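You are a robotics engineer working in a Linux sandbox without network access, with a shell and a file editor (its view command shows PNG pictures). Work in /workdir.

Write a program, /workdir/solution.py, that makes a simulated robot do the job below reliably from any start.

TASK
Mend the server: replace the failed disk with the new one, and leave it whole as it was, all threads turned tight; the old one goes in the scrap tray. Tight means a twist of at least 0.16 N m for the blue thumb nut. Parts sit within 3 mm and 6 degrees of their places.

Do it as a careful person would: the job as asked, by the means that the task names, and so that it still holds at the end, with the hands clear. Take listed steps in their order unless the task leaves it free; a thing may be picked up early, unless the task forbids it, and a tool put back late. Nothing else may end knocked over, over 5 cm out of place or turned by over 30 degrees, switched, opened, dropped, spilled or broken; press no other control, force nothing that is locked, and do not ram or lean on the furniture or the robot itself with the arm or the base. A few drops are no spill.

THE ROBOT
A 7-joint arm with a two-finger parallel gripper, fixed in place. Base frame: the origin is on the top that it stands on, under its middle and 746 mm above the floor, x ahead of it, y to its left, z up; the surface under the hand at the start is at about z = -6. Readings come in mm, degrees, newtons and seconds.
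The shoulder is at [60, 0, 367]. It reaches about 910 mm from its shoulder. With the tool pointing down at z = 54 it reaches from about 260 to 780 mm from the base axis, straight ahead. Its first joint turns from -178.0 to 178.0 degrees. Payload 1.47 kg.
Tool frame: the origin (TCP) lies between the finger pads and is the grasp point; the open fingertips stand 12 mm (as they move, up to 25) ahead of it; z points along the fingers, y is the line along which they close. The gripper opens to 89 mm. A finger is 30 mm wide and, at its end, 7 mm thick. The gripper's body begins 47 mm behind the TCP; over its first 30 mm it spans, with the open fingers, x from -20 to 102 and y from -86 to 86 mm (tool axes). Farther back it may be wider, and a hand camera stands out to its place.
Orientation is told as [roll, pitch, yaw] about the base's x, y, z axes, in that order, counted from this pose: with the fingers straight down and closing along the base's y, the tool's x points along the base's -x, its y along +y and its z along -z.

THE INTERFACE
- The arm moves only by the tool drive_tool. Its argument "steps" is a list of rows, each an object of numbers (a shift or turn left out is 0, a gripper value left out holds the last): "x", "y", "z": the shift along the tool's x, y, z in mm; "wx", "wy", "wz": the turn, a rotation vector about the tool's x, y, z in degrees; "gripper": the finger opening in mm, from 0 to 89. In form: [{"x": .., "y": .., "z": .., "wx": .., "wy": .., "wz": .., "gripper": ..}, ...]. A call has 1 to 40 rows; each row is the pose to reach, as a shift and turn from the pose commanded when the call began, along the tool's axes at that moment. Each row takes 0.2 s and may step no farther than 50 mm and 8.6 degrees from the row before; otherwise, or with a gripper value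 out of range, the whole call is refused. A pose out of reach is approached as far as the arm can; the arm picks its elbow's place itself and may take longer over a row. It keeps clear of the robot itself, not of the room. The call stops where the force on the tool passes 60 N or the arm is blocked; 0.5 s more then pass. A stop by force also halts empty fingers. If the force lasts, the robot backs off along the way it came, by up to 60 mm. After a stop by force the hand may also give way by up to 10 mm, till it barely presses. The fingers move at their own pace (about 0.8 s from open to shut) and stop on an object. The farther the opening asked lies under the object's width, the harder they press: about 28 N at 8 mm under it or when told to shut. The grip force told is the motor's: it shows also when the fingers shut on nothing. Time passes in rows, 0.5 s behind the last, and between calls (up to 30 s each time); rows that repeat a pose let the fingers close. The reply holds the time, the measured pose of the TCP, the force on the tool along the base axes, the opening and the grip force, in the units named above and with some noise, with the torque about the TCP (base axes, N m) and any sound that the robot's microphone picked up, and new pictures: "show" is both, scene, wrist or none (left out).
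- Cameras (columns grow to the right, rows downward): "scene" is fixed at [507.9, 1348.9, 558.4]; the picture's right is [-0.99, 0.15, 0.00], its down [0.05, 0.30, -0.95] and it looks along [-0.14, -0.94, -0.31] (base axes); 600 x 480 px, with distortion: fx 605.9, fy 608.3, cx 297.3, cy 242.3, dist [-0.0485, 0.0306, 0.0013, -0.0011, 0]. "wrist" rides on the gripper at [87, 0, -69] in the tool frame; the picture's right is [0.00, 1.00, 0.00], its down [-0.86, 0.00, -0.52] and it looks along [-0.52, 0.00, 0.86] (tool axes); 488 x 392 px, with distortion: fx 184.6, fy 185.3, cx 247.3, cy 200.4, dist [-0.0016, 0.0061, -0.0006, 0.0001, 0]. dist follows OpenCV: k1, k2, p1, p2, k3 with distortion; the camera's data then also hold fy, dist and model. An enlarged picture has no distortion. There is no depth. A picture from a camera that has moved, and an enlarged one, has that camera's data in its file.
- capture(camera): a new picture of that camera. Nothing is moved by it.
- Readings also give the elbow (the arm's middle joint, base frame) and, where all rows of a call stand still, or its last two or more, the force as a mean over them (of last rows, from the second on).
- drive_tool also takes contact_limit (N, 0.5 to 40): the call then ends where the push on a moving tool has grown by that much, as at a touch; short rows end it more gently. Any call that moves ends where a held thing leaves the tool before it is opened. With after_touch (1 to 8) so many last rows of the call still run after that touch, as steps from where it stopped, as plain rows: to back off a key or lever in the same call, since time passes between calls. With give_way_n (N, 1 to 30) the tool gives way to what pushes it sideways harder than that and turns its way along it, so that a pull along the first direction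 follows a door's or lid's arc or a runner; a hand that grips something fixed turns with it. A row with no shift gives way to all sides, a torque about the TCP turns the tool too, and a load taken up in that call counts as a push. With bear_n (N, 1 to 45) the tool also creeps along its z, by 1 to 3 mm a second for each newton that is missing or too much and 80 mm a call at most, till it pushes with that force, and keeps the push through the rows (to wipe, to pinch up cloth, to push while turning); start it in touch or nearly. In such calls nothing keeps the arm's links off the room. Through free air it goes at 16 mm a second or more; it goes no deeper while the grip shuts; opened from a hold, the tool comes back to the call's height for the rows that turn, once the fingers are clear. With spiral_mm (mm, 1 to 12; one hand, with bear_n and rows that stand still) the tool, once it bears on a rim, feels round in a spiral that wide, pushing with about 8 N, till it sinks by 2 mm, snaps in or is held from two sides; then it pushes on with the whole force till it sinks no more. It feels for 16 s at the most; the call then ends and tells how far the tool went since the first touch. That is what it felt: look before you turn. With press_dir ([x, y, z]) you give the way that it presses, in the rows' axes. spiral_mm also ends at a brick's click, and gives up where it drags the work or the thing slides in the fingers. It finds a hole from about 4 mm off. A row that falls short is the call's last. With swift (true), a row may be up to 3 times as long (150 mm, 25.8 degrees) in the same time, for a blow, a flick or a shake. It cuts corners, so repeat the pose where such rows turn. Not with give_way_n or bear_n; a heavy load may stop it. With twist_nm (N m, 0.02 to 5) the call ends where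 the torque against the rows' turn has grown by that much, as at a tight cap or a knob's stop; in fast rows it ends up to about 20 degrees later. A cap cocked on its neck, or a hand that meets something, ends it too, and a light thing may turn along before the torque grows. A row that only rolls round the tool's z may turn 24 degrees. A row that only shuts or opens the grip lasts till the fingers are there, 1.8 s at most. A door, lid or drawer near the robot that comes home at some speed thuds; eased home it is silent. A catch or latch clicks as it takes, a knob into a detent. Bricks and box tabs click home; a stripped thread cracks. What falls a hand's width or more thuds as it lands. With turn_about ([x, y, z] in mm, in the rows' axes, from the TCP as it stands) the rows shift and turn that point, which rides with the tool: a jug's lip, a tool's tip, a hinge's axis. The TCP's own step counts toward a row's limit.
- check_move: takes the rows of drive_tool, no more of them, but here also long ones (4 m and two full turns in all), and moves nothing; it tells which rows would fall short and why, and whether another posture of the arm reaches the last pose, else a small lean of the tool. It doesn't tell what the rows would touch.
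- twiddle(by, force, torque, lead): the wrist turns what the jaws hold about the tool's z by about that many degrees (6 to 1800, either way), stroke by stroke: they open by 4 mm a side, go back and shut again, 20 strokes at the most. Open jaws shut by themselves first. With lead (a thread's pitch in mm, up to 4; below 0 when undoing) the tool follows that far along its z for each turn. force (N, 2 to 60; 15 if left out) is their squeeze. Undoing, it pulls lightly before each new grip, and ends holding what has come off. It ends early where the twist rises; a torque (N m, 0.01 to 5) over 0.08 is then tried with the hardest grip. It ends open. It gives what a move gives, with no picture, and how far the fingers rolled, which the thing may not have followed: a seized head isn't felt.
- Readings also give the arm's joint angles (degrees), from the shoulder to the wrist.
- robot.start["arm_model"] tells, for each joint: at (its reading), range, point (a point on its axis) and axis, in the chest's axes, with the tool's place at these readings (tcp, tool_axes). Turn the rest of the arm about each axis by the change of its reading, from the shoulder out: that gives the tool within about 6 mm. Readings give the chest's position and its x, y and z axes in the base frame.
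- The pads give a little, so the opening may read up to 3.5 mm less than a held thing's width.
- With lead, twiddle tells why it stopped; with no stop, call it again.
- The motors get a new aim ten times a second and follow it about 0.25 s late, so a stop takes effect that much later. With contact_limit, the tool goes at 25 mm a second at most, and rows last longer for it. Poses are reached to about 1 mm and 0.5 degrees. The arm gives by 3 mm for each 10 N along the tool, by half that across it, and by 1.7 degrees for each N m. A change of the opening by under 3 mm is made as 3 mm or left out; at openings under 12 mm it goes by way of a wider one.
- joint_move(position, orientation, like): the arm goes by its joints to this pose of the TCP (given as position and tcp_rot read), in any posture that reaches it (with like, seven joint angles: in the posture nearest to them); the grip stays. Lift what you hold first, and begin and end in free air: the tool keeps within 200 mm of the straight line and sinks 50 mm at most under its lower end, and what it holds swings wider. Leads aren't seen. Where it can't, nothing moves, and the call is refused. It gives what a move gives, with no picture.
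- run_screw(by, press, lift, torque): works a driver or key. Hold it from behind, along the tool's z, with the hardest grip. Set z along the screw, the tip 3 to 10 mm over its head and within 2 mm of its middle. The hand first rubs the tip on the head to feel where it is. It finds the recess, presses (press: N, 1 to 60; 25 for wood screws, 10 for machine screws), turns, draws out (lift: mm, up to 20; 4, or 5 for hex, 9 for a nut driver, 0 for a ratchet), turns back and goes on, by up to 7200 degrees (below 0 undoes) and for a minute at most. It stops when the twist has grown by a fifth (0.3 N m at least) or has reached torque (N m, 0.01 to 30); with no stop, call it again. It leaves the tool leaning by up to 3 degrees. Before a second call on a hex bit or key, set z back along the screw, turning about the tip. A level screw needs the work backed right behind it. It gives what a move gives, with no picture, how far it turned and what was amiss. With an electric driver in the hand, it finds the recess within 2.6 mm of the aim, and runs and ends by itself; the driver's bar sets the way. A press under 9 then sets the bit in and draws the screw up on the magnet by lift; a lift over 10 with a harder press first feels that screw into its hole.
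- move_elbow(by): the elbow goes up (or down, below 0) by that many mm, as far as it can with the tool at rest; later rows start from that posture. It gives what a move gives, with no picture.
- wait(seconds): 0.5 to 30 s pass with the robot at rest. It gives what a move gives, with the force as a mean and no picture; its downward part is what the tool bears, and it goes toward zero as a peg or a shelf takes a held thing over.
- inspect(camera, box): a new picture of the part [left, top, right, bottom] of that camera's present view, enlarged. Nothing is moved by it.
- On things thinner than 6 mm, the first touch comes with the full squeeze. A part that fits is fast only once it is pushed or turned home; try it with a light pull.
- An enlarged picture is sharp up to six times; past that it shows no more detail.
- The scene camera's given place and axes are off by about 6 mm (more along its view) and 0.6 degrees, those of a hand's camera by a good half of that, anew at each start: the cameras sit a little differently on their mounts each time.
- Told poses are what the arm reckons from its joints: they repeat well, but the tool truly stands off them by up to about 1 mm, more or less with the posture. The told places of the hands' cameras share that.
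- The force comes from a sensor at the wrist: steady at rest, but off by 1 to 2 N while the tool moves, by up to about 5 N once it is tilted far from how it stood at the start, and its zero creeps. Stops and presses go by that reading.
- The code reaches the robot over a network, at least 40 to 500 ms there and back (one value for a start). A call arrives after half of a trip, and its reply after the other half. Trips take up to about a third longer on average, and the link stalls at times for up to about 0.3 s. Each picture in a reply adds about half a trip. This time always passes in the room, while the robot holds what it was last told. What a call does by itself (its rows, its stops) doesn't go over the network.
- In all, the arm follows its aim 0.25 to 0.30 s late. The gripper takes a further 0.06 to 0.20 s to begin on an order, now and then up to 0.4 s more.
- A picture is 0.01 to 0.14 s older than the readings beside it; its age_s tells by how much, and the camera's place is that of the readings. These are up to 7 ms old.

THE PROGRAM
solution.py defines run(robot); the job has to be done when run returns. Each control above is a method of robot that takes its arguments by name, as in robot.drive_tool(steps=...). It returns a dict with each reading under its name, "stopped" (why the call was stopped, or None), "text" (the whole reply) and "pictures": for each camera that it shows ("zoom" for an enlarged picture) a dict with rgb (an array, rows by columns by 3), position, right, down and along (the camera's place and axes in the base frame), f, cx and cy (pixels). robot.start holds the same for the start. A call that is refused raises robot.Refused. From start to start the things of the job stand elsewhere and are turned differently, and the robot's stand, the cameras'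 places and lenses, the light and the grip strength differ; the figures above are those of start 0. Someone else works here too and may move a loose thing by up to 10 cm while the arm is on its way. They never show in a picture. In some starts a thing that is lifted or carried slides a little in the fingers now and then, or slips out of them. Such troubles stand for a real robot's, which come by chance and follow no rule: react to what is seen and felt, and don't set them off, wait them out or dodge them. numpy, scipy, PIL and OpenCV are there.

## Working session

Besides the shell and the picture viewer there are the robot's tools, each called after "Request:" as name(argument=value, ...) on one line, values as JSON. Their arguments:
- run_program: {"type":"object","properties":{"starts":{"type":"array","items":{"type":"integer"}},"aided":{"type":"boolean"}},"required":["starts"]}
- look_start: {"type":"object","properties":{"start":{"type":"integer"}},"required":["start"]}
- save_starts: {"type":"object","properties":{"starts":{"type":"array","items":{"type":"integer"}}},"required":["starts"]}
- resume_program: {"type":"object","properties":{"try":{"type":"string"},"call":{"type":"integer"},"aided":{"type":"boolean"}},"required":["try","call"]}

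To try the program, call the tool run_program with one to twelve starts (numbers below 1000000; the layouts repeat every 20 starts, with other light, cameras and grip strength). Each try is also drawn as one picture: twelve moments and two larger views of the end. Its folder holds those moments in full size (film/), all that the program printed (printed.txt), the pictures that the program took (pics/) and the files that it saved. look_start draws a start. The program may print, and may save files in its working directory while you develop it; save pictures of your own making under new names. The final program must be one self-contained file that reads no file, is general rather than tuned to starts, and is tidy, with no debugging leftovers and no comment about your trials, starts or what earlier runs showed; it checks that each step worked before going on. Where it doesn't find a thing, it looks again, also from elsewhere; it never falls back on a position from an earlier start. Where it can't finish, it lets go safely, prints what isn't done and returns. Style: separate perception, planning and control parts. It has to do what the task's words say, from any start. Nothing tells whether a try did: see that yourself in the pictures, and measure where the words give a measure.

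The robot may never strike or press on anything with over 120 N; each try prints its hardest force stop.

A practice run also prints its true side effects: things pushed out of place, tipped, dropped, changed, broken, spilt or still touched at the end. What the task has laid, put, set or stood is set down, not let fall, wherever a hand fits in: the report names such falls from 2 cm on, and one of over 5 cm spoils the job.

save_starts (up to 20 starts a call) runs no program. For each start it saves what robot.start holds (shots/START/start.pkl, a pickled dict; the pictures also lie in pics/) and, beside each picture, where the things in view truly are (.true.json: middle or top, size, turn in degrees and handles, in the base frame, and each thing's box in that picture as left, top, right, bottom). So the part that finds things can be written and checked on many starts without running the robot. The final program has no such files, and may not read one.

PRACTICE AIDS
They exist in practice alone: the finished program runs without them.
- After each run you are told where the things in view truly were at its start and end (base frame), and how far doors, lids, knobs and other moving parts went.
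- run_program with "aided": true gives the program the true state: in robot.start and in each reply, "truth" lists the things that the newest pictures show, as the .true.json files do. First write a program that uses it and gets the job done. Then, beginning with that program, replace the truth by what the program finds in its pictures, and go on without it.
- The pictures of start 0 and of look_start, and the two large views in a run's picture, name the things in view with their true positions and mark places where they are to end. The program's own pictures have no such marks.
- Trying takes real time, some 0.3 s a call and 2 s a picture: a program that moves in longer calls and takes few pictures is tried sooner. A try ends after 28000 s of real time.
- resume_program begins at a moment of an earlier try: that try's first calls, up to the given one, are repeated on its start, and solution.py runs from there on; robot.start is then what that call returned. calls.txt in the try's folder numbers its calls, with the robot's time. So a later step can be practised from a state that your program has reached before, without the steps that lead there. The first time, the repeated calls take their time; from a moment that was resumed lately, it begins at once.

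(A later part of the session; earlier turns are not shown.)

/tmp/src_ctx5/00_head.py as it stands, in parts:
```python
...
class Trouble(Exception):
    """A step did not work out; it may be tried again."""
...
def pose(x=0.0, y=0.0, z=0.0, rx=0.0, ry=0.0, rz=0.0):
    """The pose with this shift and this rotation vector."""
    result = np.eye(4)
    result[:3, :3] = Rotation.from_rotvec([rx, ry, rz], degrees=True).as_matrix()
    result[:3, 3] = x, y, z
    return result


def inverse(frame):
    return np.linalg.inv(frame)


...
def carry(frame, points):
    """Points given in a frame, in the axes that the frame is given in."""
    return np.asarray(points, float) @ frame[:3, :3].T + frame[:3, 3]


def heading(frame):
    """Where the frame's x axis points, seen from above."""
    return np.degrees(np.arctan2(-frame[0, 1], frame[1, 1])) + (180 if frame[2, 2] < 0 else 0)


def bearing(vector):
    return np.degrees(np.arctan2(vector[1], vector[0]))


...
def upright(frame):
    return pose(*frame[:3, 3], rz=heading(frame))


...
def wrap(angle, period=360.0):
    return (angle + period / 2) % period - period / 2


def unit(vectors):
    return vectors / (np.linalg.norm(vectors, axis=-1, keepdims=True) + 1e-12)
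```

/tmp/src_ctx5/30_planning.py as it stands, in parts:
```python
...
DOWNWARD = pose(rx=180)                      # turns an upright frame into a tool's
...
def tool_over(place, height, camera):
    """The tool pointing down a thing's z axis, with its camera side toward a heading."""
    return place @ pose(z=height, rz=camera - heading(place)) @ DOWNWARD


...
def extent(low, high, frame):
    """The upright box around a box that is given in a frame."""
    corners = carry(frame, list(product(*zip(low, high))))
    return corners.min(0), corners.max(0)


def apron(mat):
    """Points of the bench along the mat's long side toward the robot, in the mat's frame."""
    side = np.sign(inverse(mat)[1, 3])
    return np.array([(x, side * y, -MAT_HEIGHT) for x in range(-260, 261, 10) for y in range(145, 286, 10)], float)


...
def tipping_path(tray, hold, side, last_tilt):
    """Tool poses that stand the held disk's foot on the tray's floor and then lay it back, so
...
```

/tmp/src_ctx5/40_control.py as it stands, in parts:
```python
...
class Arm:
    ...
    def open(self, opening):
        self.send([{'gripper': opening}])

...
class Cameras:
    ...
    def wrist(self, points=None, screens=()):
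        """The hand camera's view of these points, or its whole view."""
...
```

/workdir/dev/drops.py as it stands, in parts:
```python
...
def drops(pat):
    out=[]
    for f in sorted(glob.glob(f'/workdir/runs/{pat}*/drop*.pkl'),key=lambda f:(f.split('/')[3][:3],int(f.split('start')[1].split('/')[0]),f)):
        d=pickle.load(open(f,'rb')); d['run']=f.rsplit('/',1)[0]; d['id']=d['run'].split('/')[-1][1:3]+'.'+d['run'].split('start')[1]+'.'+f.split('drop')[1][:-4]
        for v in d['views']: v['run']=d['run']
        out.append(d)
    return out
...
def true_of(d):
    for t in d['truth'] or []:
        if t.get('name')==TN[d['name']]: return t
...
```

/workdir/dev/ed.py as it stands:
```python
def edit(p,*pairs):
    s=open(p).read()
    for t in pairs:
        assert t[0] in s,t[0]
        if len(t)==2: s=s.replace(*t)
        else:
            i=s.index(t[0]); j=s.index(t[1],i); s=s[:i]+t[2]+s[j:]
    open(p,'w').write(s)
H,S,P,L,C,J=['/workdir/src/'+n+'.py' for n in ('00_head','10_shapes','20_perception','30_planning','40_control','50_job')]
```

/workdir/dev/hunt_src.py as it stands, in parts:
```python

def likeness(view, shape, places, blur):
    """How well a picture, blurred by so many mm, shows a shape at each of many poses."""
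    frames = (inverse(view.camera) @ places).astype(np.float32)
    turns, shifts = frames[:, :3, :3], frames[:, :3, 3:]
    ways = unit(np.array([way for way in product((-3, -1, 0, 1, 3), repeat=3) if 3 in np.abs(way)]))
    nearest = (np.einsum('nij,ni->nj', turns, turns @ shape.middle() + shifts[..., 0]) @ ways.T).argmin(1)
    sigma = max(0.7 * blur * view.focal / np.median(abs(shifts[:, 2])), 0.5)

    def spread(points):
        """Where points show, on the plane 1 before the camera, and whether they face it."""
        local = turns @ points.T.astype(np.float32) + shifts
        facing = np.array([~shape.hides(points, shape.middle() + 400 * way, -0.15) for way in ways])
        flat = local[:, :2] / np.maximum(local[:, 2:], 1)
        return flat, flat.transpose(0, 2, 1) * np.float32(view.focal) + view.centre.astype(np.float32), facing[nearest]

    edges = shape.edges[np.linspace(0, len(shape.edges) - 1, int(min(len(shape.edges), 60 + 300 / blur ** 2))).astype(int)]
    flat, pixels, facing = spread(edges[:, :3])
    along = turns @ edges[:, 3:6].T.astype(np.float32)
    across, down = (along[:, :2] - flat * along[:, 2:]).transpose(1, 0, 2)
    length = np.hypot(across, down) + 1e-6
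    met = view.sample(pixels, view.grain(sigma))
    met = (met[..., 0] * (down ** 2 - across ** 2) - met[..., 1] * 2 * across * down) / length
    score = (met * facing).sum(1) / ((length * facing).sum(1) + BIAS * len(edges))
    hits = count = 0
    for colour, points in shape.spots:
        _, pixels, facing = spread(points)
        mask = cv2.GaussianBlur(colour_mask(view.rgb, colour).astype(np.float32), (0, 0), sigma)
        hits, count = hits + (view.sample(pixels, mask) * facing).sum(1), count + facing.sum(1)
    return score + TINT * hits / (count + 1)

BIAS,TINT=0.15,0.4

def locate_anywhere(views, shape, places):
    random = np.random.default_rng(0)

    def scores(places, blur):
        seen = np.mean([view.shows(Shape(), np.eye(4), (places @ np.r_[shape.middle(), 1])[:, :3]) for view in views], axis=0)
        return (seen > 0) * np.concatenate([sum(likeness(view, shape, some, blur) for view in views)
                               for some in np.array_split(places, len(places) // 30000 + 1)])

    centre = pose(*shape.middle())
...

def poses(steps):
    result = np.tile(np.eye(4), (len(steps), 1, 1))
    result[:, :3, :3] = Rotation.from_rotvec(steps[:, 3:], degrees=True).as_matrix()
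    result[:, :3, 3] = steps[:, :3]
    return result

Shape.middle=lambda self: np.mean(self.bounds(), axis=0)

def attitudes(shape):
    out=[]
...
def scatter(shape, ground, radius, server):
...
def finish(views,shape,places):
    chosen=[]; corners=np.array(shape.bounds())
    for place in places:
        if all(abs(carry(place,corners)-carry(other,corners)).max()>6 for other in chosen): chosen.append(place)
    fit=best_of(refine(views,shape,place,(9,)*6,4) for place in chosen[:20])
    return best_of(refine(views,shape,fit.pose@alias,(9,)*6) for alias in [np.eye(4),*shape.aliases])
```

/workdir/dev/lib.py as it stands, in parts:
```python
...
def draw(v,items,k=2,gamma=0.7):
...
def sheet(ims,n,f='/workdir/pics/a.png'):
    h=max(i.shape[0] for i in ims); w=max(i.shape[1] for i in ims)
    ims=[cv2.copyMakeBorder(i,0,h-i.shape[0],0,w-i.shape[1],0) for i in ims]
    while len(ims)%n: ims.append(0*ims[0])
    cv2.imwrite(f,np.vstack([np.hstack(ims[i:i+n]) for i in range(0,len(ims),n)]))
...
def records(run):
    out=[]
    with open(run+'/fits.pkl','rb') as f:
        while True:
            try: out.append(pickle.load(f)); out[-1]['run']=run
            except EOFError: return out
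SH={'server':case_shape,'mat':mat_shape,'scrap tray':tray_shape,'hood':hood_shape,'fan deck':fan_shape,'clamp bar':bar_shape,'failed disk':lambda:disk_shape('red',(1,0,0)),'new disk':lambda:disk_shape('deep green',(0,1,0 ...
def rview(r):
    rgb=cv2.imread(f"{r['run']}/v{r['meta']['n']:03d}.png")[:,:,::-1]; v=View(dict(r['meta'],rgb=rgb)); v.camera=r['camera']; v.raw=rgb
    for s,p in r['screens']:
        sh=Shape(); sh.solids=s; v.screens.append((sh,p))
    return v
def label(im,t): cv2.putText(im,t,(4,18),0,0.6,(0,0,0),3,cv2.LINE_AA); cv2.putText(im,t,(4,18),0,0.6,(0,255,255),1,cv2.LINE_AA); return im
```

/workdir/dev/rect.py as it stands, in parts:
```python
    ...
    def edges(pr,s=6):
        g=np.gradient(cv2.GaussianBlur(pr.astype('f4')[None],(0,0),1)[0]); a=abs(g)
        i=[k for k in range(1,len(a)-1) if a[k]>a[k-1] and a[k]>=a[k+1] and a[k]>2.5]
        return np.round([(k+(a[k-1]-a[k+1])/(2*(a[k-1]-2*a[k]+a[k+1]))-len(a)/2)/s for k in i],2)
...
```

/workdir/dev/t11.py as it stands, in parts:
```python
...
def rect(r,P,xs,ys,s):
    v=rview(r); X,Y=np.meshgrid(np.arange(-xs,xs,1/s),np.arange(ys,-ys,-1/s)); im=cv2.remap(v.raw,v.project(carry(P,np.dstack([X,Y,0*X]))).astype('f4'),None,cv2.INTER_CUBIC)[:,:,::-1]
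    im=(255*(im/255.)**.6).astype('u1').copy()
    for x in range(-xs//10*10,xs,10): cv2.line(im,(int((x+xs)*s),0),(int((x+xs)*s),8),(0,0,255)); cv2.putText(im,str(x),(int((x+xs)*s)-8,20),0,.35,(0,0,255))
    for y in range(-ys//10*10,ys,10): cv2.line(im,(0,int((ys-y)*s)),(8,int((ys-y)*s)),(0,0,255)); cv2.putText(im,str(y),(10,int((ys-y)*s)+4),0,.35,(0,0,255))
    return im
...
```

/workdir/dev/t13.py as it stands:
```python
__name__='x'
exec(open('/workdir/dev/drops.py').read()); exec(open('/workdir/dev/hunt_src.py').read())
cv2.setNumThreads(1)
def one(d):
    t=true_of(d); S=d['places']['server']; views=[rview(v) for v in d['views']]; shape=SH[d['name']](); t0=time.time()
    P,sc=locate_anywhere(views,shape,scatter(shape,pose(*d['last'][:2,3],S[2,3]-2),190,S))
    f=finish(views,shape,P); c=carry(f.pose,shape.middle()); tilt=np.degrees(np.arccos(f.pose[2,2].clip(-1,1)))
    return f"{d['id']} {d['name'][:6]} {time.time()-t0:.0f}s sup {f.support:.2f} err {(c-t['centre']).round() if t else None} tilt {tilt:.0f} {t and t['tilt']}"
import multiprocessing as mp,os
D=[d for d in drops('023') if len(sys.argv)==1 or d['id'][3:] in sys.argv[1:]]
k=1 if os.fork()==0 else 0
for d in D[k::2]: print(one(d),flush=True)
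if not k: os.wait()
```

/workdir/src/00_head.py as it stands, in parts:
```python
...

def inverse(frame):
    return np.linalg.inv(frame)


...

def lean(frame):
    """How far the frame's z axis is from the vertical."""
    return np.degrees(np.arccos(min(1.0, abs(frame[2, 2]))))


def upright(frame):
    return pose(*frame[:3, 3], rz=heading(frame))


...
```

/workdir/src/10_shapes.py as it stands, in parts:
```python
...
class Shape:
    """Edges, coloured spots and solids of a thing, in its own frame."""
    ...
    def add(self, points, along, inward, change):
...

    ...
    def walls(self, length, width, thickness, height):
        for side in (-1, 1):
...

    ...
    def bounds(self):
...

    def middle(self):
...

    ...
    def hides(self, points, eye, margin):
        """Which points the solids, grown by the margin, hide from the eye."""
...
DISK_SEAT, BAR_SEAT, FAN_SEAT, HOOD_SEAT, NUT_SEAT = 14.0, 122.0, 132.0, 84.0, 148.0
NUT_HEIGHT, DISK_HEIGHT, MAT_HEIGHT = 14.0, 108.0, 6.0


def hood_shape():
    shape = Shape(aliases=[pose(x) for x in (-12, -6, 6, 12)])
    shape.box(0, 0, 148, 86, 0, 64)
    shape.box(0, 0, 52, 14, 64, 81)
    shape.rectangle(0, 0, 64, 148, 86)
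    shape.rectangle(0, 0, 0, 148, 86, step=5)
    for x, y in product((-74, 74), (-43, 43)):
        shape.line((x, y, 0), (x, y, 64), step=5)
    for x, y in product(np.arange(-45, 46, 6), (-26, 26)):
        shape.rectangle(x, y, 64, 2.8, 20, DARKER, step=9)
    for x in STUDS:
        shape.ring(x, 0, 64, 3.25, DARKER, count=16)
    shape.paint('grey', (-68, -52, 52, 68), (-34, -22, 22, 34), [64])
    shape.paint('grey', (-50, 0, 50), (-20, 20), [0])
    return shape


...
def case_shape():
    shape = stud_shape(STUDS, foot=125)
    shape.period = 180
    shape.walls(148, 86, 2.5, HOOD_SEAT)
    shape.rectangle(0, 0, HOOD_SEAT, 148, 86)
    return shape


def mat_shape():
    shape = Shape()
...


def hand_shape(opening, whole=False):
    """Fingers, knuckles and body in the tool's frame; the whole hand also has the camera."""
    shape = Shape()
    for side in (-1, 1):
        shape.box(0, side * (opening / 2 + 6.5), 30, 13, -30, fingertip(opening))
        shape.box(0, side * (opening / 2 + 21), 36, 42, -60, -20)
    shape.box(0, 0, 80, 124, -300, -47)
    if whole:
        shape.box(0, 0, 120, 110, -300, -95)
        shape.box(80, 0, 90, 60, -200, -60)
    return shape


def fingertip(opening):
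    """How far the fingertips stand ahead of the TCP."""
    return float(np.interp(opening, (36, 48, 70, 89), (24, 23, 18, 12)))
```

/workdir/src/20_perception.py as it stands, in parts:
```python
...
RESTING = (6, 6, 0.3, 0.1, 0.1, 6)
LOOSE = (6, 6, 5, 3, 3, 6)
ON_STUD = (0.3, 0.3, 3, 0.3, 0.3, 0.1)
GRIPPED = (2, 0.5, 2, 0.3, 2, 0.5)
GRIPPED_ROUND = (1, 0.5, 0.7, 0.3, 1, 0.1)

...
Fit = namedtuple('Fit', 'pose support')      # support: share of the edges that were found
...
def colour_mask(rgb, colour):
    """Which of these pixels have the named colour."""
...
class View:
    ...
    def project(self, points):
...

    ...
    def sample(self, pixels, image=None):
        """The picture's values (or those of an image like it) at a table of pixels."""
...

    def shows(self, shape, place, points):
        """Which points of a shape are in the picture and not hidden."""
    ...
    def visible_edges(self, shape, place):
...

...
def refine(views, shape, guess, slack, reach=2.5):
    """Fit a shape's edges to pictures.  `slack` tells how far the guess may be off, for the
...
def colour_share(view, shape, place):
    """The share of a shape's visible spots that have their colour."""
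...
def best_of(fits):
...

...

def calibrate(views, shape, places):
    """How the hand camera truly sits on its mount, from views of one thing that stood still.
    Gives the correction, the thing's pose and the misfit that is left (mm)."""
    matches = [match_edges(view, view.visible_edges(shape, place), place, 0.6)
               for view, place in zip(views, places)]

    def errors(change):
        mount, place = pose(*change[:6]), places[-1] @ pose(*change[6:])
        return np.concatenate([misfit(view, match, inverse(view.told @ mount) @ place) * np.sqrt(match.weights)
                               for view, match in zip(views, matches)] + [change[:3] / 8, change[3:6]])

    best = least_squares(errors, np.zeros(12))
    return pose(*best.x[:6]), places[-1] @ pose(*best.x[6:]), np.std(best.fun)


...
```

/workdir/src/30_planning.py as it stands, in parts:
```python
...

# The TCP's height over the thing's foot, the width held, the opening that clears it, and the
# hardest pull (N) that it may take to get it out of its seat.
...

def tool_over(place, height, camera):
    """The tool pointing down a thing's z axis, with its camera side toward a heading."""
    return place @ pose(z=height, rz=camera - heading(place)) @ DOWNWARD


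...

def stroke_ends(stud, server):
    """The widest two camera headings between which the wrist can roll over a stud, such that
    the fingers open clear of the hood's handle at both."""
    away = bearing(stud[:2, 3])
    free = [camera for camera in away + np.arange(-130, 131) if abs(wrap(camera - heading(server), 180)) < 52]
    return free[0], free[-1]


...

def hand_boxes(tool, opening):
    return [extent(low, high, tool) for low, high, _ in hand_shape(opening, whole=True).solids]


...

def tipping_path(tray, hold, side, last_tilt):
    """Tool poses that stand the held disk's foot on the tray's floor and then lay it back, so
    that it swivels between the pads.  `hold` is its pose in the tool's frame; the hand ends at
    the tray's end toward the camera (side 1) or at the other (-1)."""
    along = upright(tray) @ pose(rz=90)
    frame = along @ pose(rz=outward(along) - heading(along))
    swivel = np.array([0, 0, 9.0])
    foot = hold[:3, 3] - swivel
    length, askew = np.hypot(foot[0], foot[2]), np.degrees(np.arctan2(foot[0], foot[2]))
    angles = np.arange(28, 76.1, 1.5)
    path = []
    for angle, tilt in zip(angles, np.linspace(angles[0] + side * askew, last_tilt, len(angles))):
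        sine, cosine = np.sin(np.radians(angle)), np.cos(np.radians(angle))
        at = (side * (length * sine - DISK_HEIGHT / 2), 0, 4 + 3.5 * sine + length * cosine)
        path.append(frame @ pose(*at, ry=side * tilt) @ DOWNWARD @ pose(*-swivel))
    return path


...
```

```bash
cd /workdir && python3 - <<'E'
exec(open('/workdir/dev/ed.py').read())
edit('/workdir/dev/hunt_src.py',("""    score = (met * facing).sum(1) / ((length * facing).sum(1) + BIAS * len(edges))
""","""    shares = edges[:, 3:6] ** 2
    weights = facing * (shares @ (1 / (shares.mean(0) + 0.05))).astype(np.float32)     # all three ways count alike
    score = (met * weights).sum(1) / ((length * weights).sum(1) + BIAS * len(edges))
"""),("BIAS,TINT=0.15,0.4","BIAS,TINT=0.5,0.4"),
("""    fit=best_of(refine(views,shape,place,(9,)*6,4) for place in chosen[:20])
    return best_of(refine(views,shape,fit.pose@alias,(9,)*6) for alias in [np.eye(4),*shape.aliases])
""","""    def weighed(start):
        place=refine(views,shape,start,(9,)*6,4).pose
        counts=np.array([len(view.visible_edges(shape,place)) for view in views])+1e-6
        support=np.average([refine([view],shape,place,(2,2,2,.3,.3,.3)).support*min(1,.5+colour_share(view,shape,place)) for view in views],weights=counts)
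        return np.sqrt(counts.sum())*(support-.45),Fit(place,support)
    best=max(map(weighed,chosen[:20]),key=lambda e:e[0])[1]
    return max((weighed(best.pose@alias) for alias in [np.eye(4),*shape.aliases]),key=lambda e:e[0])[1]
"""))
edit('/workdir/dev/t13.py',("""    return f"{d['id']}""","""    if t and np.linalg.norm(c-t['centre'])<4.5 and abs(tilt-t['tilt'])<4: return f"ok {d['id'][3:]}{d['name'][0]}={f.support:.2f}"
    return f"{d['id']}"""))
E
cat > dev/t13.sh <<'E'
OMP_NUM_THREADS=1 python3 /workdir/dev/t13.py "$@" | sort -V > /tmp/o.txt; grep ^ok /tmp/o.txt | cut -c4- | tr '\n' ' '; echo; grep -v ^ok /tmp/o.txt
E
bash dev/t13.sh
```

```text
0.1c=1.00 0.2f=0.84 1.2c=0.99 1.3f=0.72 1.4h=0.98 2.1h=1.00 2.2f=0.83 2.3c=0.99 3.1n=0.77 4.2c=0.89 5.1c=0.95 5.2f=0.69 6.1f=0.72 6.2c=1.00 6.3f=0.68 6.4c=1.00 6.6h=1.00 7.1h=1.00 7.2f=0.71 9.1f=0.58 10.2n=0.80 11.1c=0.93 
23.1.1 new di 12s sup 0.61 err [-2.  4. -3.] tilt 9 8
23.2.4 failed 12s sup 0.61 err [-2. -4. -9.] tilt 79 62
23.4.1 fan de 12s sup 0.49 err [ -58. -167. -148.] tilt 107 0
23.4.3 failed 13s sup 0.64 err [-2.  5. -1.] tilt 4 0
23.4.4 new di 13s sup 0.85 err [ 0. -0. -6.] tilt 90 91
23.6.5 fan de 14s sup 0.58 err [-128.  132. -150.] tilt 107 0
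23.7.3 clamp  12s sup 0.81 err None tilt 179 None
23.7.4 failed 12s sup 0.64 err None tilt 84 None
23.8.1 failed 12s sup 0.59 err [-4. 12.  4.] tilt 14 0
23.8.2 new di 12s sup 0.60 err [-7.  1.  3.] tilt 8 0
23.8.3 clamp  13s sup 0.74 err [1. 1. 3.] tilt 174 180
23.10.1 failed 13s sup 0.61 err [-2. -8. -2.] tilt 5 6
23.11.2 failed 8s sup 0.79 err [350.  72. -26.] tilt 111 90
```

```bash
cd /workdir && cat > dev/t14.py <<'E'
__name__='x'
exec(open('/workdir/dev/drops.py').read()); exec(open('/workdir/dev/hunt_src.py').read())
ims=[]
for d in drops('023'):
    if d['id'][3:] not in sys.argv[1:]: continue
    t=true_of(d); S=d['places']['server']; views=[rview(v) for v in d['views']]; shape=SH[d['name']]()
    P,sc=locate_anywhere(views,shape,scatter(shape,pose(*d['last'][:2,3],S[2,3]-2),190,S)); f=finish(views,shape,P)
    for v in views:
        im=draw(v,[(shape,f.pose)],3); p=(v.project(carry(f.pose,shape.middle()))*3).astype(int); im=cv2.copyMakeBorder(im,*[1500]*4,0)
        ims.append(label(im[p[1]+1275:p[1]+1725,p[0]+1275:p[0]+1725].copy(),d['id']))
sheet(ims,3)
E
python3 dev/t14.py 1.3 2.4 4.4
```

```text
(no output)
```

View /workdir/pics/a.png

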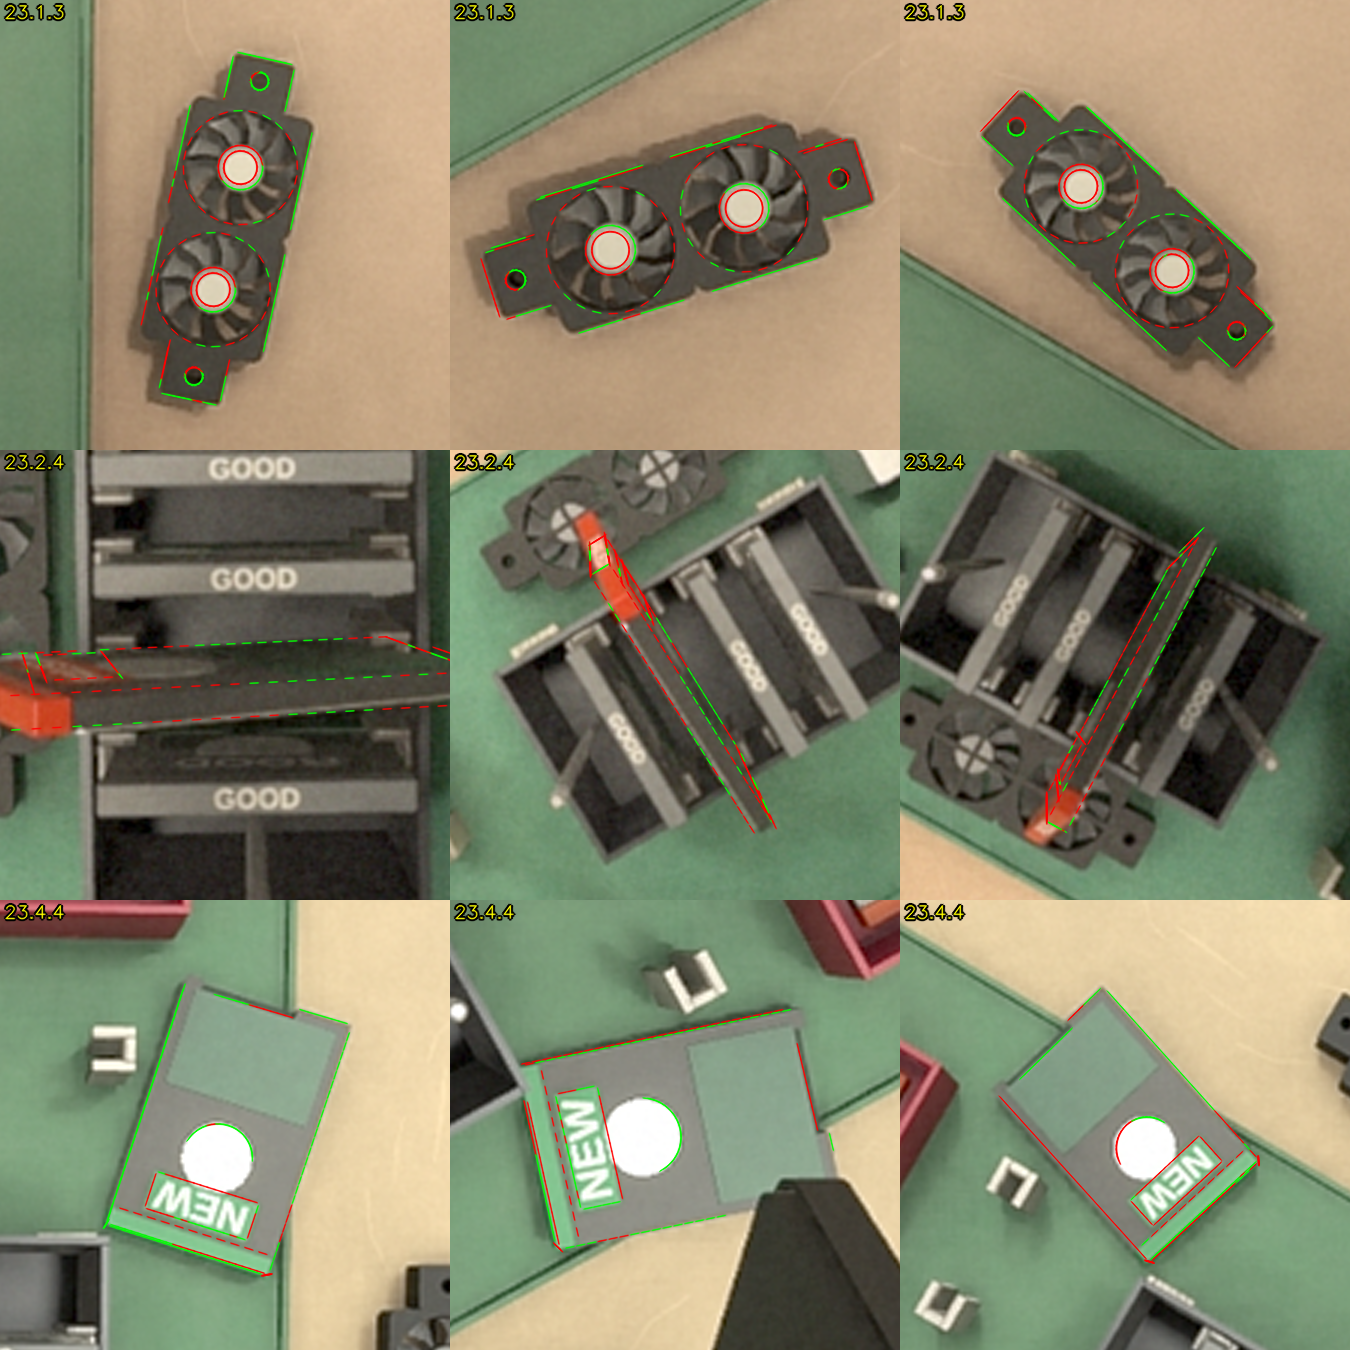

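```bash
cd /workdir && cat > /tmp/a.py <<'E'
__name__='x'
exec(open('/workdir/dev/t11.py').read())
ims=[];seen=set()
for run in sorted(glob.glob('runs/022*')):
  for nm in ('new disk','failed disk'):
    r=[r for r in records(run) if r['name']==nm and r['fn']=='locate_held'][-1 if nm[0]=='f' else 0]; up=np.sign((inverse(r['pose'])@r['camera'])[0,3])
    if (nm,up) in seen: continue
    seen.add((nm,up)); print(run,nm,r['support'],up)
    F=np.eye(4); F[:3,:3]=np.array([[0,0,1],[0,-up,0],[up,0,0]]).T; F[:3,3]=(3.5*up,0,15)
    ims.append(rect(r,r['pose']@F,40,42,5))
sheet(ims,4)
E
python3 /tmp/a.py
```

```text
runs/022_start20 new disk 0.9151515151515152 -1.0
runs/022_start20 failed disk 0.896969696969697 -1.0
runs/022_start21 new disk 0.8834355828220859 1.0
runs/022_start21 failed disk 0.901840490797546 1.0
```

View /workdir/pics/a.png

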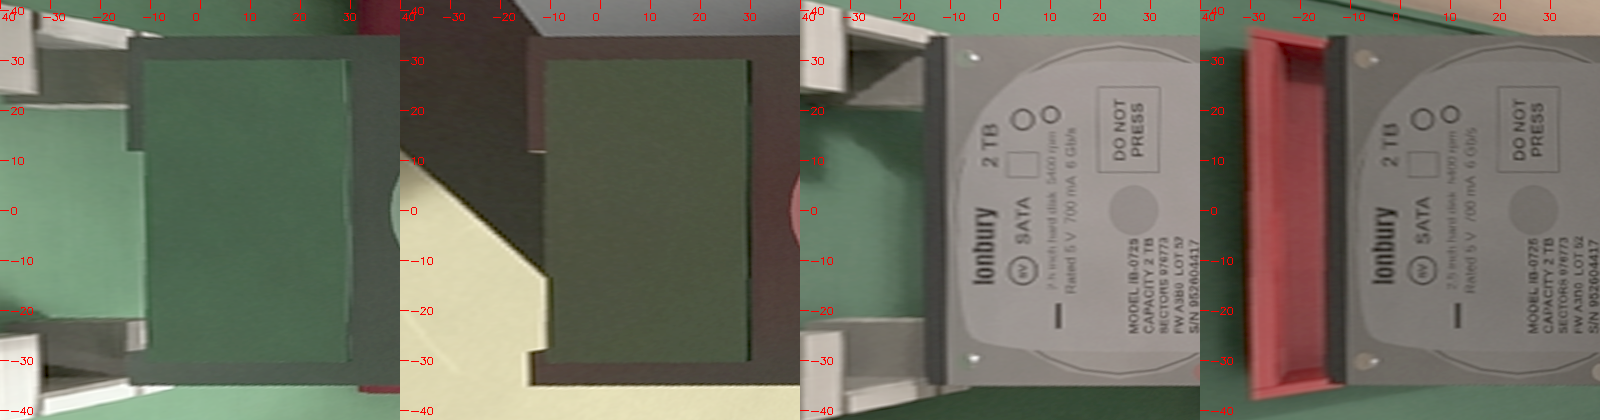

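```bash
cd /workdir && python3 - <<'E'
exec(open('/workdir/dev/ed.py').read())
edit(H,("def inverse(frame):",'''def poses(steps):
    """Many poses at once, from rows of a shift and a rotation vector."""
    result = np.tile(np.eye(4), (len(steps), 1, 1))
    result[:, :3, :3] = Rotation.from_rotvec(steps[:, 3:], degrees=True).as_matrix()
    result[:, :3, 3] = steps[:, :3]
    return result


def inverse(frame):'''),
("def lean(frame):","def upright(frame):",'''def lean(frame):
    """How far the frame's z axis is from pointing up."""
    return np.degrees(np.arccos(np.clip(frame[2, 2], -1, 1)))


'''))
edit(S,("    shape.box(0, 0, 148, 86, 0, 64)\n","    shape.walls(148, 86, 2, 64)\n    shape.box(0, 0, 148, 86, 62, 64)\n"),
("""    shape.walls(148, 86, 2.5, HOOD_SEAT)
""","""    shape.walls(148, 86, 2.5, HOOD_SEAT)
    shape.box(0, 0, 158, 96, 0, 22)          # with the brackets that it stands in
"""),
("def hand_shape(opening","def fingertip(opening",'''def block_shape(*boxes):
    """Something that is only ever in the way."""
    shape = Shape()
    for box in boxes:
        shape.box(*box)
    return shape


def stand_shape():
    return block_shape((0, -31, 20, 18, 0, 28), (0, 31, 20, 18, 0, 28))


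def hand_shape(opening, whole=True):
    """Fingers, knuckles and body in the tool's frame; the whole hand also has wrist and camera."""
    shape, tip = Shape(), fingertip(opening)
    inner, outer = opening / 2, 59 + opening / 3
    for side in (-1, 1):
        shape.box(0, side * (inner + 6.5), FINGER_WIDTH, 13, tip - 55, tip)
        shape.box(0, side * (inner + outer) / 2, 36, outer - inner, -95, tip - 44)
    shape.box(0, 0, 68, 112, -95, -47)
    if whole:
        shape.box(-10, 0, 104, 112, -215, -80)
        shape.box(0, 0, 200, 130, -310, -215)
        shape.box(72, 0, 76, 36, -138, -58)
    return shape


'''),("NUT_HEIGHT, DISK_HEIGHT, MAT_HEIGHT = 14.0, 108.0, 6.0\n","NUT_HEIGHT, DISK_HEIGHT, MAT_HEIGHT = 14.0, 108.0, 6.0\nFINGER_WIDTH = 30.0\n"))

edit(P,("LOOSE = (6, 6, 5, 3, 3, 6)\n","LOOSE = (6, 6, 5, 3, 3, 6)\nTUMBLED = (3, 3, 3, 1, 1, 1)\nUNKNOWN = (9, 9, 9, 9, 9, 9)\n"),
("def calibrate(views",'''def likeness(view, shape, places, blur):
    """How well a picture, blurred by so many mm, shows a shape at each of many poses."""
    def spread(points):
        """Rays and pixels of points at each pose, and whether they face the camera."""
        local = turns @ points.T.astype(np.float32) + shifts
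        rays = local[:, :2] / np.maximum(local[:, 2:], 1)
        pixels = rays.transpose(0, 2, 1) * np.float32(view.focal) + view.centre.astype(np.float32)
        return rays, pixels, np.array([~shape.hides(points, middle + 400 * way, -0.15) for way in ways])[nearest]

    frames, middle = (inverse(view.camera) @ places).astype(np.float32), shape.middle()
    turns, shifts = frames[:, :3, :3], frames[:, :3, 3:]
    ways = unit(np.array([way for way in product((-3, -1, 0, 1, 3), repeat=3) if 3 in np.abs(way)]))
    nearest = (np.einsum('nij,ni->nj', turns, turns @ middle + shifts[..., 0]) @ ways.T).argmin(1)
    sigma = max(0.7 * blur * view.focal / np.median(abs(shifts[:, 2])), 0.5)

    count = int(min(len(shape.edges), 60 + 300 / blur ** 2))
    edges = shape.edges[np.linspace(0, len(shape.edges) - 1, count).astype(int)].astype(np.float32)
    rays, pixels, facing = spread(edges[:, :3])
    along = turns @ edges[:, 3:6].T
    across, down = (along[:, :2] - rays * along[:, 2:]).transpose(1, 0, 2)
    length = np.hypot(across, down) + 1e-6
    grain = view.sample(pixels, view.grain(sigma))
    met = (grain[..., 0] * (down ** 2 - across ** 2) - grain[..., 1] * 2 * across * down) / length
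    shares = edges[:, 3:6] ** 2
    weights = facing * (shares @ (1 / (shares.mean(0) + 0.05)))      # edges along x, y and z count alike
    score = (met * weights).sum(1) / ((length * weights).sum(1) + count / 2)

    hits, spots = 0, 1
    for colour, points in shape.spots:
        _, pixels, facing = spread(points)
        mask = cv2.GaussianBlur(colour_mask(view.rgb, colour).astype(np.float32), (0, 0), sigma)
        hits, spots = hits + (view.sample(pixels, mask) * facing).sum(1), spots + facing.sum(1)
    return score + 0.4 * hits / spots


def sift(views, shape, places, count=20):
    """The likeliest few poses, found by thinning out many and shaking the rest ever more finely."""
    def scores(places, blur):
        seen = np.any([view.shows(Shape(), np.eye(4), (places @ middle)[:, :3, 3]) for view in views], axis=0)
        return seen * np.concatenate([sum(likeness(view, shape, some, blur) for view in views)
                                      for some in np.array_split(places, len(places) // 30000 + 1)])

    random, middle, brood = np.random.default_rng(0), pose(*shape.middle()), 12
    score = scores(places, 7)
    for blur, keep in zip(np.geomspace(7, 1, 14), np.geomspace(4800, 120, 14).astype(int)):
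        steps = random.normal(0, 0.6 * blur, (keep * brood, 6)) * random.integers(0, 2, (keep * brood, 6))
        steps[::brood] = 0
        places = places[np.argsort(-score)[:keep]].repeat(brood, 0) @ middle @ poses(steps) @ inverse(middle)
        score = scores(places, blur).reshape(keep, brood)
        places, score = places[brood * np.arange(keep) + score.argmax(1)], score.max(1)
    chosen, corners = [], shape.bounds()
    for place in places[np.argsort(-score)]:
        if all(abs(carry(place, corners) - carry(other, corners)).max() > 6 for other in chosen):
            chosen.append(place)
    return chosen[:count]


def locate_anywhere(views, shape, places):
    """The best fit of a shape to several pictures, out of a great many poses."""
    def weighed(start):
        place = refine(views, shape, start, UNKNOWN, 4).pose
        counts = [len(view.visible_edges(shape, place)) + 1 for view in views]
        supports = [refine([view], shape, place, TUMBLED, 1.5).support * min(1, 0.5 + colour_share(view, shape, place))
                    for view in views]
        support = np.average(supports, weights=counts)
        return (support - 0.45) * np.sqrt(sum(counts)), Fit(place, support)

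    def best(starts):
        return max(map(weighed, starts), key=lambda entry: entry[0])[1]

    place = best(sift(views, shape, places)).pose
    return best([place] + [place @ alias for alias in shape.aliases])


def calibrate(views'''))

edit(L,("# The TCP's height over","def tool_over(",'''DOWNWARD = pose(rx=180)                      # turns an upright frame into a tool's, and back
WRIST_SWING = 130                            # how far the camera may turn from facing away from the base

# The tool's pose in a part's frame, the width held and the opening that clears it.  A part is
# worked with in a plain grip; the others serve to free it or to turn it upright.
Grip = namedtuple('Grip', 'tool width opening plain')

# The ways in which a part can rest, with the number of quarter turns that right it.
ATTITUDES = ((pose(), 0), (pose(ry=90), 1), (pose(ry=-90), 1), (pose(rx=180), 2), (pose(rx=90), 2), (pose(rx=-90), 2))


class Thing:
    """Something on the bench, and where it was last seen.  A part of the server also has grips,
    a seat in the server's frame, the height over it at which it meets its guides, and the
    hardest pull (N) that it may take to get it out."""

    def __init__(self, name, shape, grips=(), seat=None, entry=0.0, pull=10):
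        self.name, self.shape, self.grips = name, shape, grips
        self.seat, self.entry, self.pull = seat, entry, pull
        self.place = None
        self.mounted, self.lost = seat is not None, False

    def middle(self):
        return carry(self.place, self.shape.middle())


def grips_at(side, tip, width, opening, turns=(0, 180), plain=()):
    """Grips across a frame's y, from the side that its z points to and tilted either way.  The
    fingers reach down to `tip` over the frame.  Untilted, those turned by `plain` are plain."""
    grips = []
    for turn, tilt in product(turns, range(-60, 61, 15)):
        corner = FINGER_WIDTH / 2 * np.sin(np.radians(tilt))
        tool = side @ pose(rz=turn) @ pose(-corner, 0, tip + abs(corner), ry=tilt) @ pose(z=fingertip(width))
        grips.append(Grip(tool @ DOWNWARD, width, opening, tilt == 0 and turn in plain))
    return grips


NUT_TIP, NUT_WIDTH, NUT_OPENING = 2.5, 24.5, 33.0


def nut_grips(turns=range(0, 360, 30)):
    return grips_at(pose(), NUT_TIP, NUT_WIDTH, NUT_OPENING, turns, plain=turns)


def hood_grips():
    grips = grips_at(pose(), 66, 14, 32, plain=(0, 180))
    for side in (-1, 1):
        grips += grips_at(pose(y=side * 42, rx=180), -24, 2, 22) + grips_at(pose(z=32, rx=side * 90), 20, 64, 76)
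    return grips


def fan_grips():
    grips = grips_at(pose(), 2, 48, 60, plain=(0, 180)) + grips_at(pose(z=14, rx=180), 2, 48, 60)
    for side in (-1, 1):
        grips += grips_at(pose(side * 61), 2, 24, 34) + grips_at(pose(side * 61, z=14, rx=180), 2, 24, 34)
        grips += grips_at(pose(z=7, rx=side * 90), 0, 14, 28)
    return grips


def bar_grips():
    grips = grips_at(pose(), 1.8, 24, 36, plain=(0, 180)) + grips_at(pose(z=10, rx=180), 1.2, 24, 36)
    for side in (-1, 1):
        grips += grips_at(pose(side * 55), 1.8, 24, 34) + grips_at(pose(side * 55, z=10, rx=180), 1.2, 24, 34)
        grips += grips_at(pose(z=5, rx=side * 90), -10, 10, 24)
    return grips


def disk_grips(plain=(0, 180)):
    grips = grips_at(pose(), 89, 70, 80, plain=plain)
    for side in (-1, 1):
        grips += grips_at(pose(z=60, ry=side * 90), -2.7, 70, 79) + grips_at(pose(y=side * 22, rz=90), 88, 7, 22)
    return grips


'''),
("def stroke_ends(",'''def within_reach(point, nearest, farthest):
    """A point, moved toward or away from the base as far as needed."""
    reach = np.hypot(*point[:2])
    return np.r_[point[:2] * np.clip(reach, nearest, farthest) / reach, point[2]]


def stations(point, z):
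    """Tool poses at a height from which the hand camera sees a point from three sides."""
    for x, y, tilt in ((70, 70, 0), (-150, 50, 30), (-20, -150, 15)):
        at = within_reach(carry(pose(*point[:2], z, rz=bearing(point)), (x, y, 0)), 340, 660)
        yield tool_over(pose(*at), 0, bearing(at)) @ pose(ry=tilt)


def at_rest(shape, attitude):
    """The pose of a shape that rests in an attitude, around the origin."""
    low, high = extent(*shape.bounds(), attitude)
    return pose(*-(low + high)[:2] / 2, -low[2]) @ attitude


def scatter(shape, last, point, radius, level, tumbles):
    """A great many poses near a point that a shape may have come to from its last one: at rest on
    the level, and if it tumbles, also propped up in any way."""
    random, count = np.random.default_rng(0), 30000
    flat = pose(*point[:2], level) @ poses(random.uniform(-1, 1, (count, 6)) * (radius, radius, 0, 0, 0, 180))
    if not tumbles:
        return flat
    groups = [flat @ at_rest(shape, attitude) for attitude, _ in ATTITUDES]
    for spread in (8, 30, 50, 120):
        shifts = random.uniform(point - radius, point + radius, (count, 3))
        shifts[:, 2] = random.uniform(max(point[2] - radius, level), point[2] + min(radius, 60), count)
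        turns = random.normal(0, (spread, spread, spread / 2), (count, 3))
        groups.append(poses(np.c_[shifts, turns]) @ pose(*-carry(last, shape.middle())) @ last)
    return np.concatenate(groups)


def stroke_ends('''),
("""    free = [camera for camera in away + np.arange(-130, 131) if abs(wrap(camera - heading(server), 180)) < 52]
""","""    free = [camera for camera in away + np.arange(-WRIST_SWING, WRIST_SWING + 1)
            if abs(wrap(camera - heading(server), 180)) < 52]
"""),
("def hand_boxes(","def tipping_path(",'''def backdrop(mat):
    """The space behind the mat, where the leaflet stands, as a shape in the mat's frame."""
    side = -np.sign(inverse(mat)[1, 3])
    return block_shape(*[(0, side * (y + 100), 660, 200, 0, z) for y, z in ((160, 70), (195, 160), (240, 270))])


def boxes_of(bodies):
    """Middles, and half edges as columns, of the solids of (shape, pose) pairs."""
    solids = [(place, low, high) for shape, place in bodies for low, high, _ in shape.solids]
    return (np.array([carry(place, (low + high) / 2) for place, low, high in solids]),
            np.array([place[:3, :3] * (high - low) / 2 for place, low, high in solids]))


def undersides(bodies):
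    """How far down each solid of the bodies reaches."""
    middles, halves = boxes_of(bodies)
    return middles[:, 2] - abs(halves[:, 2]).sum(1)


def clearance(bodies, obstacles, shifts=np.zeros((1, 3))):
    """The least gap between bodies and obstacles, both (shape, pose) pairs, for each shift of the
    bodies.  Two boxes are as far apart as along the axis that separates them best."""
    middles, halves = boxes_of(bodies)
    own = unit(halves.transpose(0, 2, 1))
    room = np.full(len(shifts), 99.0)
    for middle, half in zip(*boxes_of(obstacles)):
        other = np.broadcast_to(unit(half.T), own.shape)
        axes = np.hstack([own, other, unit(np.cross(own[:, :, None], other[:, None]).reshape(-1, 9, 3))])
        apart = abs(axes @ (shifts.T + (middles - middle)[..., None]))
        gaps = apart - (abs(axes @ halves) + abs(axes @ half)).sum(2, keepdims=True)
        room = np.minimum(room, gaps.max(1).min(0))
    return room


def clears_bench(grip, tool, level):
    """Whether the hand comes from above and stays over a level; the fingertips may just touch."""
    heights = undersides([(hand_shape(grip.opening), tool)]) - level
    return lean(tool @ DOWNWARD) < 72 and heights.min() > -4 and np.delete(heights, (0, 2)).min() > 8


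def best_attitude(part, grip):
    """The most nearly upright pose that a grip can set a part down in, and the turns still left."""
    for attitude, turns_left in ATTITUDES:
        place = at_rest(part.shape, attitude)
        if clears_bench(grip, place @ grip.tool, 0):
            return place, turns_left
    return None, None


def grip_choices(part, place, level, away, obstacles=()):
    """The grips that there is room for on a part at a place, those first that get it on best.
    `away` is the camera heading that is easiest for the wrist."""
    ranked = []
    for grip in part.grips:
        tool, hand = place @ grip.tool, hand_shape(grip.opening)
        swing = abs(wrap(heading(tool) - away))
        if swing > WRIST_SWING or not clears_bench(grip, tool, level):
            continue
        rest, turns_left = best_attitude(part, grip)
        room = clearance([(hand, tool), (hand, tool @ pose(z=-50))], obstacles)[0]
        if rest is not None and room > 1.5 and clearance([(hand, tool)], [(part.shape, place)])[0] > 0.5:
            tilt = max(lean(tool @ DOWNWARD), lean(rest @ grip.tool @ DOWNWARD))
            lever = np.linalg.norm(carry(grip.tool, (0, 0, fingertip(grip.width))) - part.shape.middle())
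            effort = 1000 * turns_left + 300 * (not grip.plain) + tilt + lever + swing / 4
            ranked.append((effort - 8 * min(room, 10), grip))
    return [grip for _, grip in sorted(ranked, key=lambda entry: entry[0])]


def parking_pose(part, grip, away):
    """How to set a held part down at the origin, so that the wrist has it easy both now and in
    the next grip.  Gives that pose and that grip."""
    options = []
    for turn in range(0, 360, 90):
        place = pose(rz=away + turn) @ best_attitude(part, grip)[0]
        for later in grip_choices(part, place, 0, away)[:1]:
            swings = [wrap(heading(place @ each.tool) - away) for each in (grip, later)]
            options.append((np.hypot(*swings) + 300 * (not later.plain), place, later))
    return min(options, key=lambda option: option[0])[1:]


def parking_place(part, grip, away, mat, obstacles):
    """A place near the server, on the mat or else beside it, where a held part can be set down and
    taken up again clear of the obstacles."""
    place, later = parking_pose(part, grip, away)
    bodies = [(part.shape, place)] + [(hand_shape(each.opening), place @ each.tool) for each in (grip, later)]
    wrists = [carry(tool, (0, 0, back)) for (_, tool), back in product(bodies[1:], (0, -200))]
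    near, far = extent(*part.shape.bounds(), pose(rz=-heading(mat)) @ place)
    beside = apron(mat)
    for low, high in (mat_shape().bounds(), (beside.min(0), beside.max(0))):
        grid = np.array(list(product(np.arange(low[0], high[0], 8), np.arange(low[1], high[1], 8), high[2:])))
        spots = carry(mat, grid)
        reaches = np.linalg.norm((spots[:, None] + wrists)[..., :2], axis=2)
        inside = np.minimum(high - grid - far, grid + near - low)[:, :2].min(1)
        room = np.min([clearance(bodies, obstacles, spots), inside - 6, reaches.min(1) - 290, 735 - reaches.max(1)], axis=0)
        best = np.argmax(30 * np.minimum(room, 26) - np.linalg.norm(grid, axis=1))
        if room[best] >= 16:
            return pose(*spots[best]) @ place
    raise Trouble(f'there is no room to set the {part.name} down')


'''))
E
```

```text
(no output)
```

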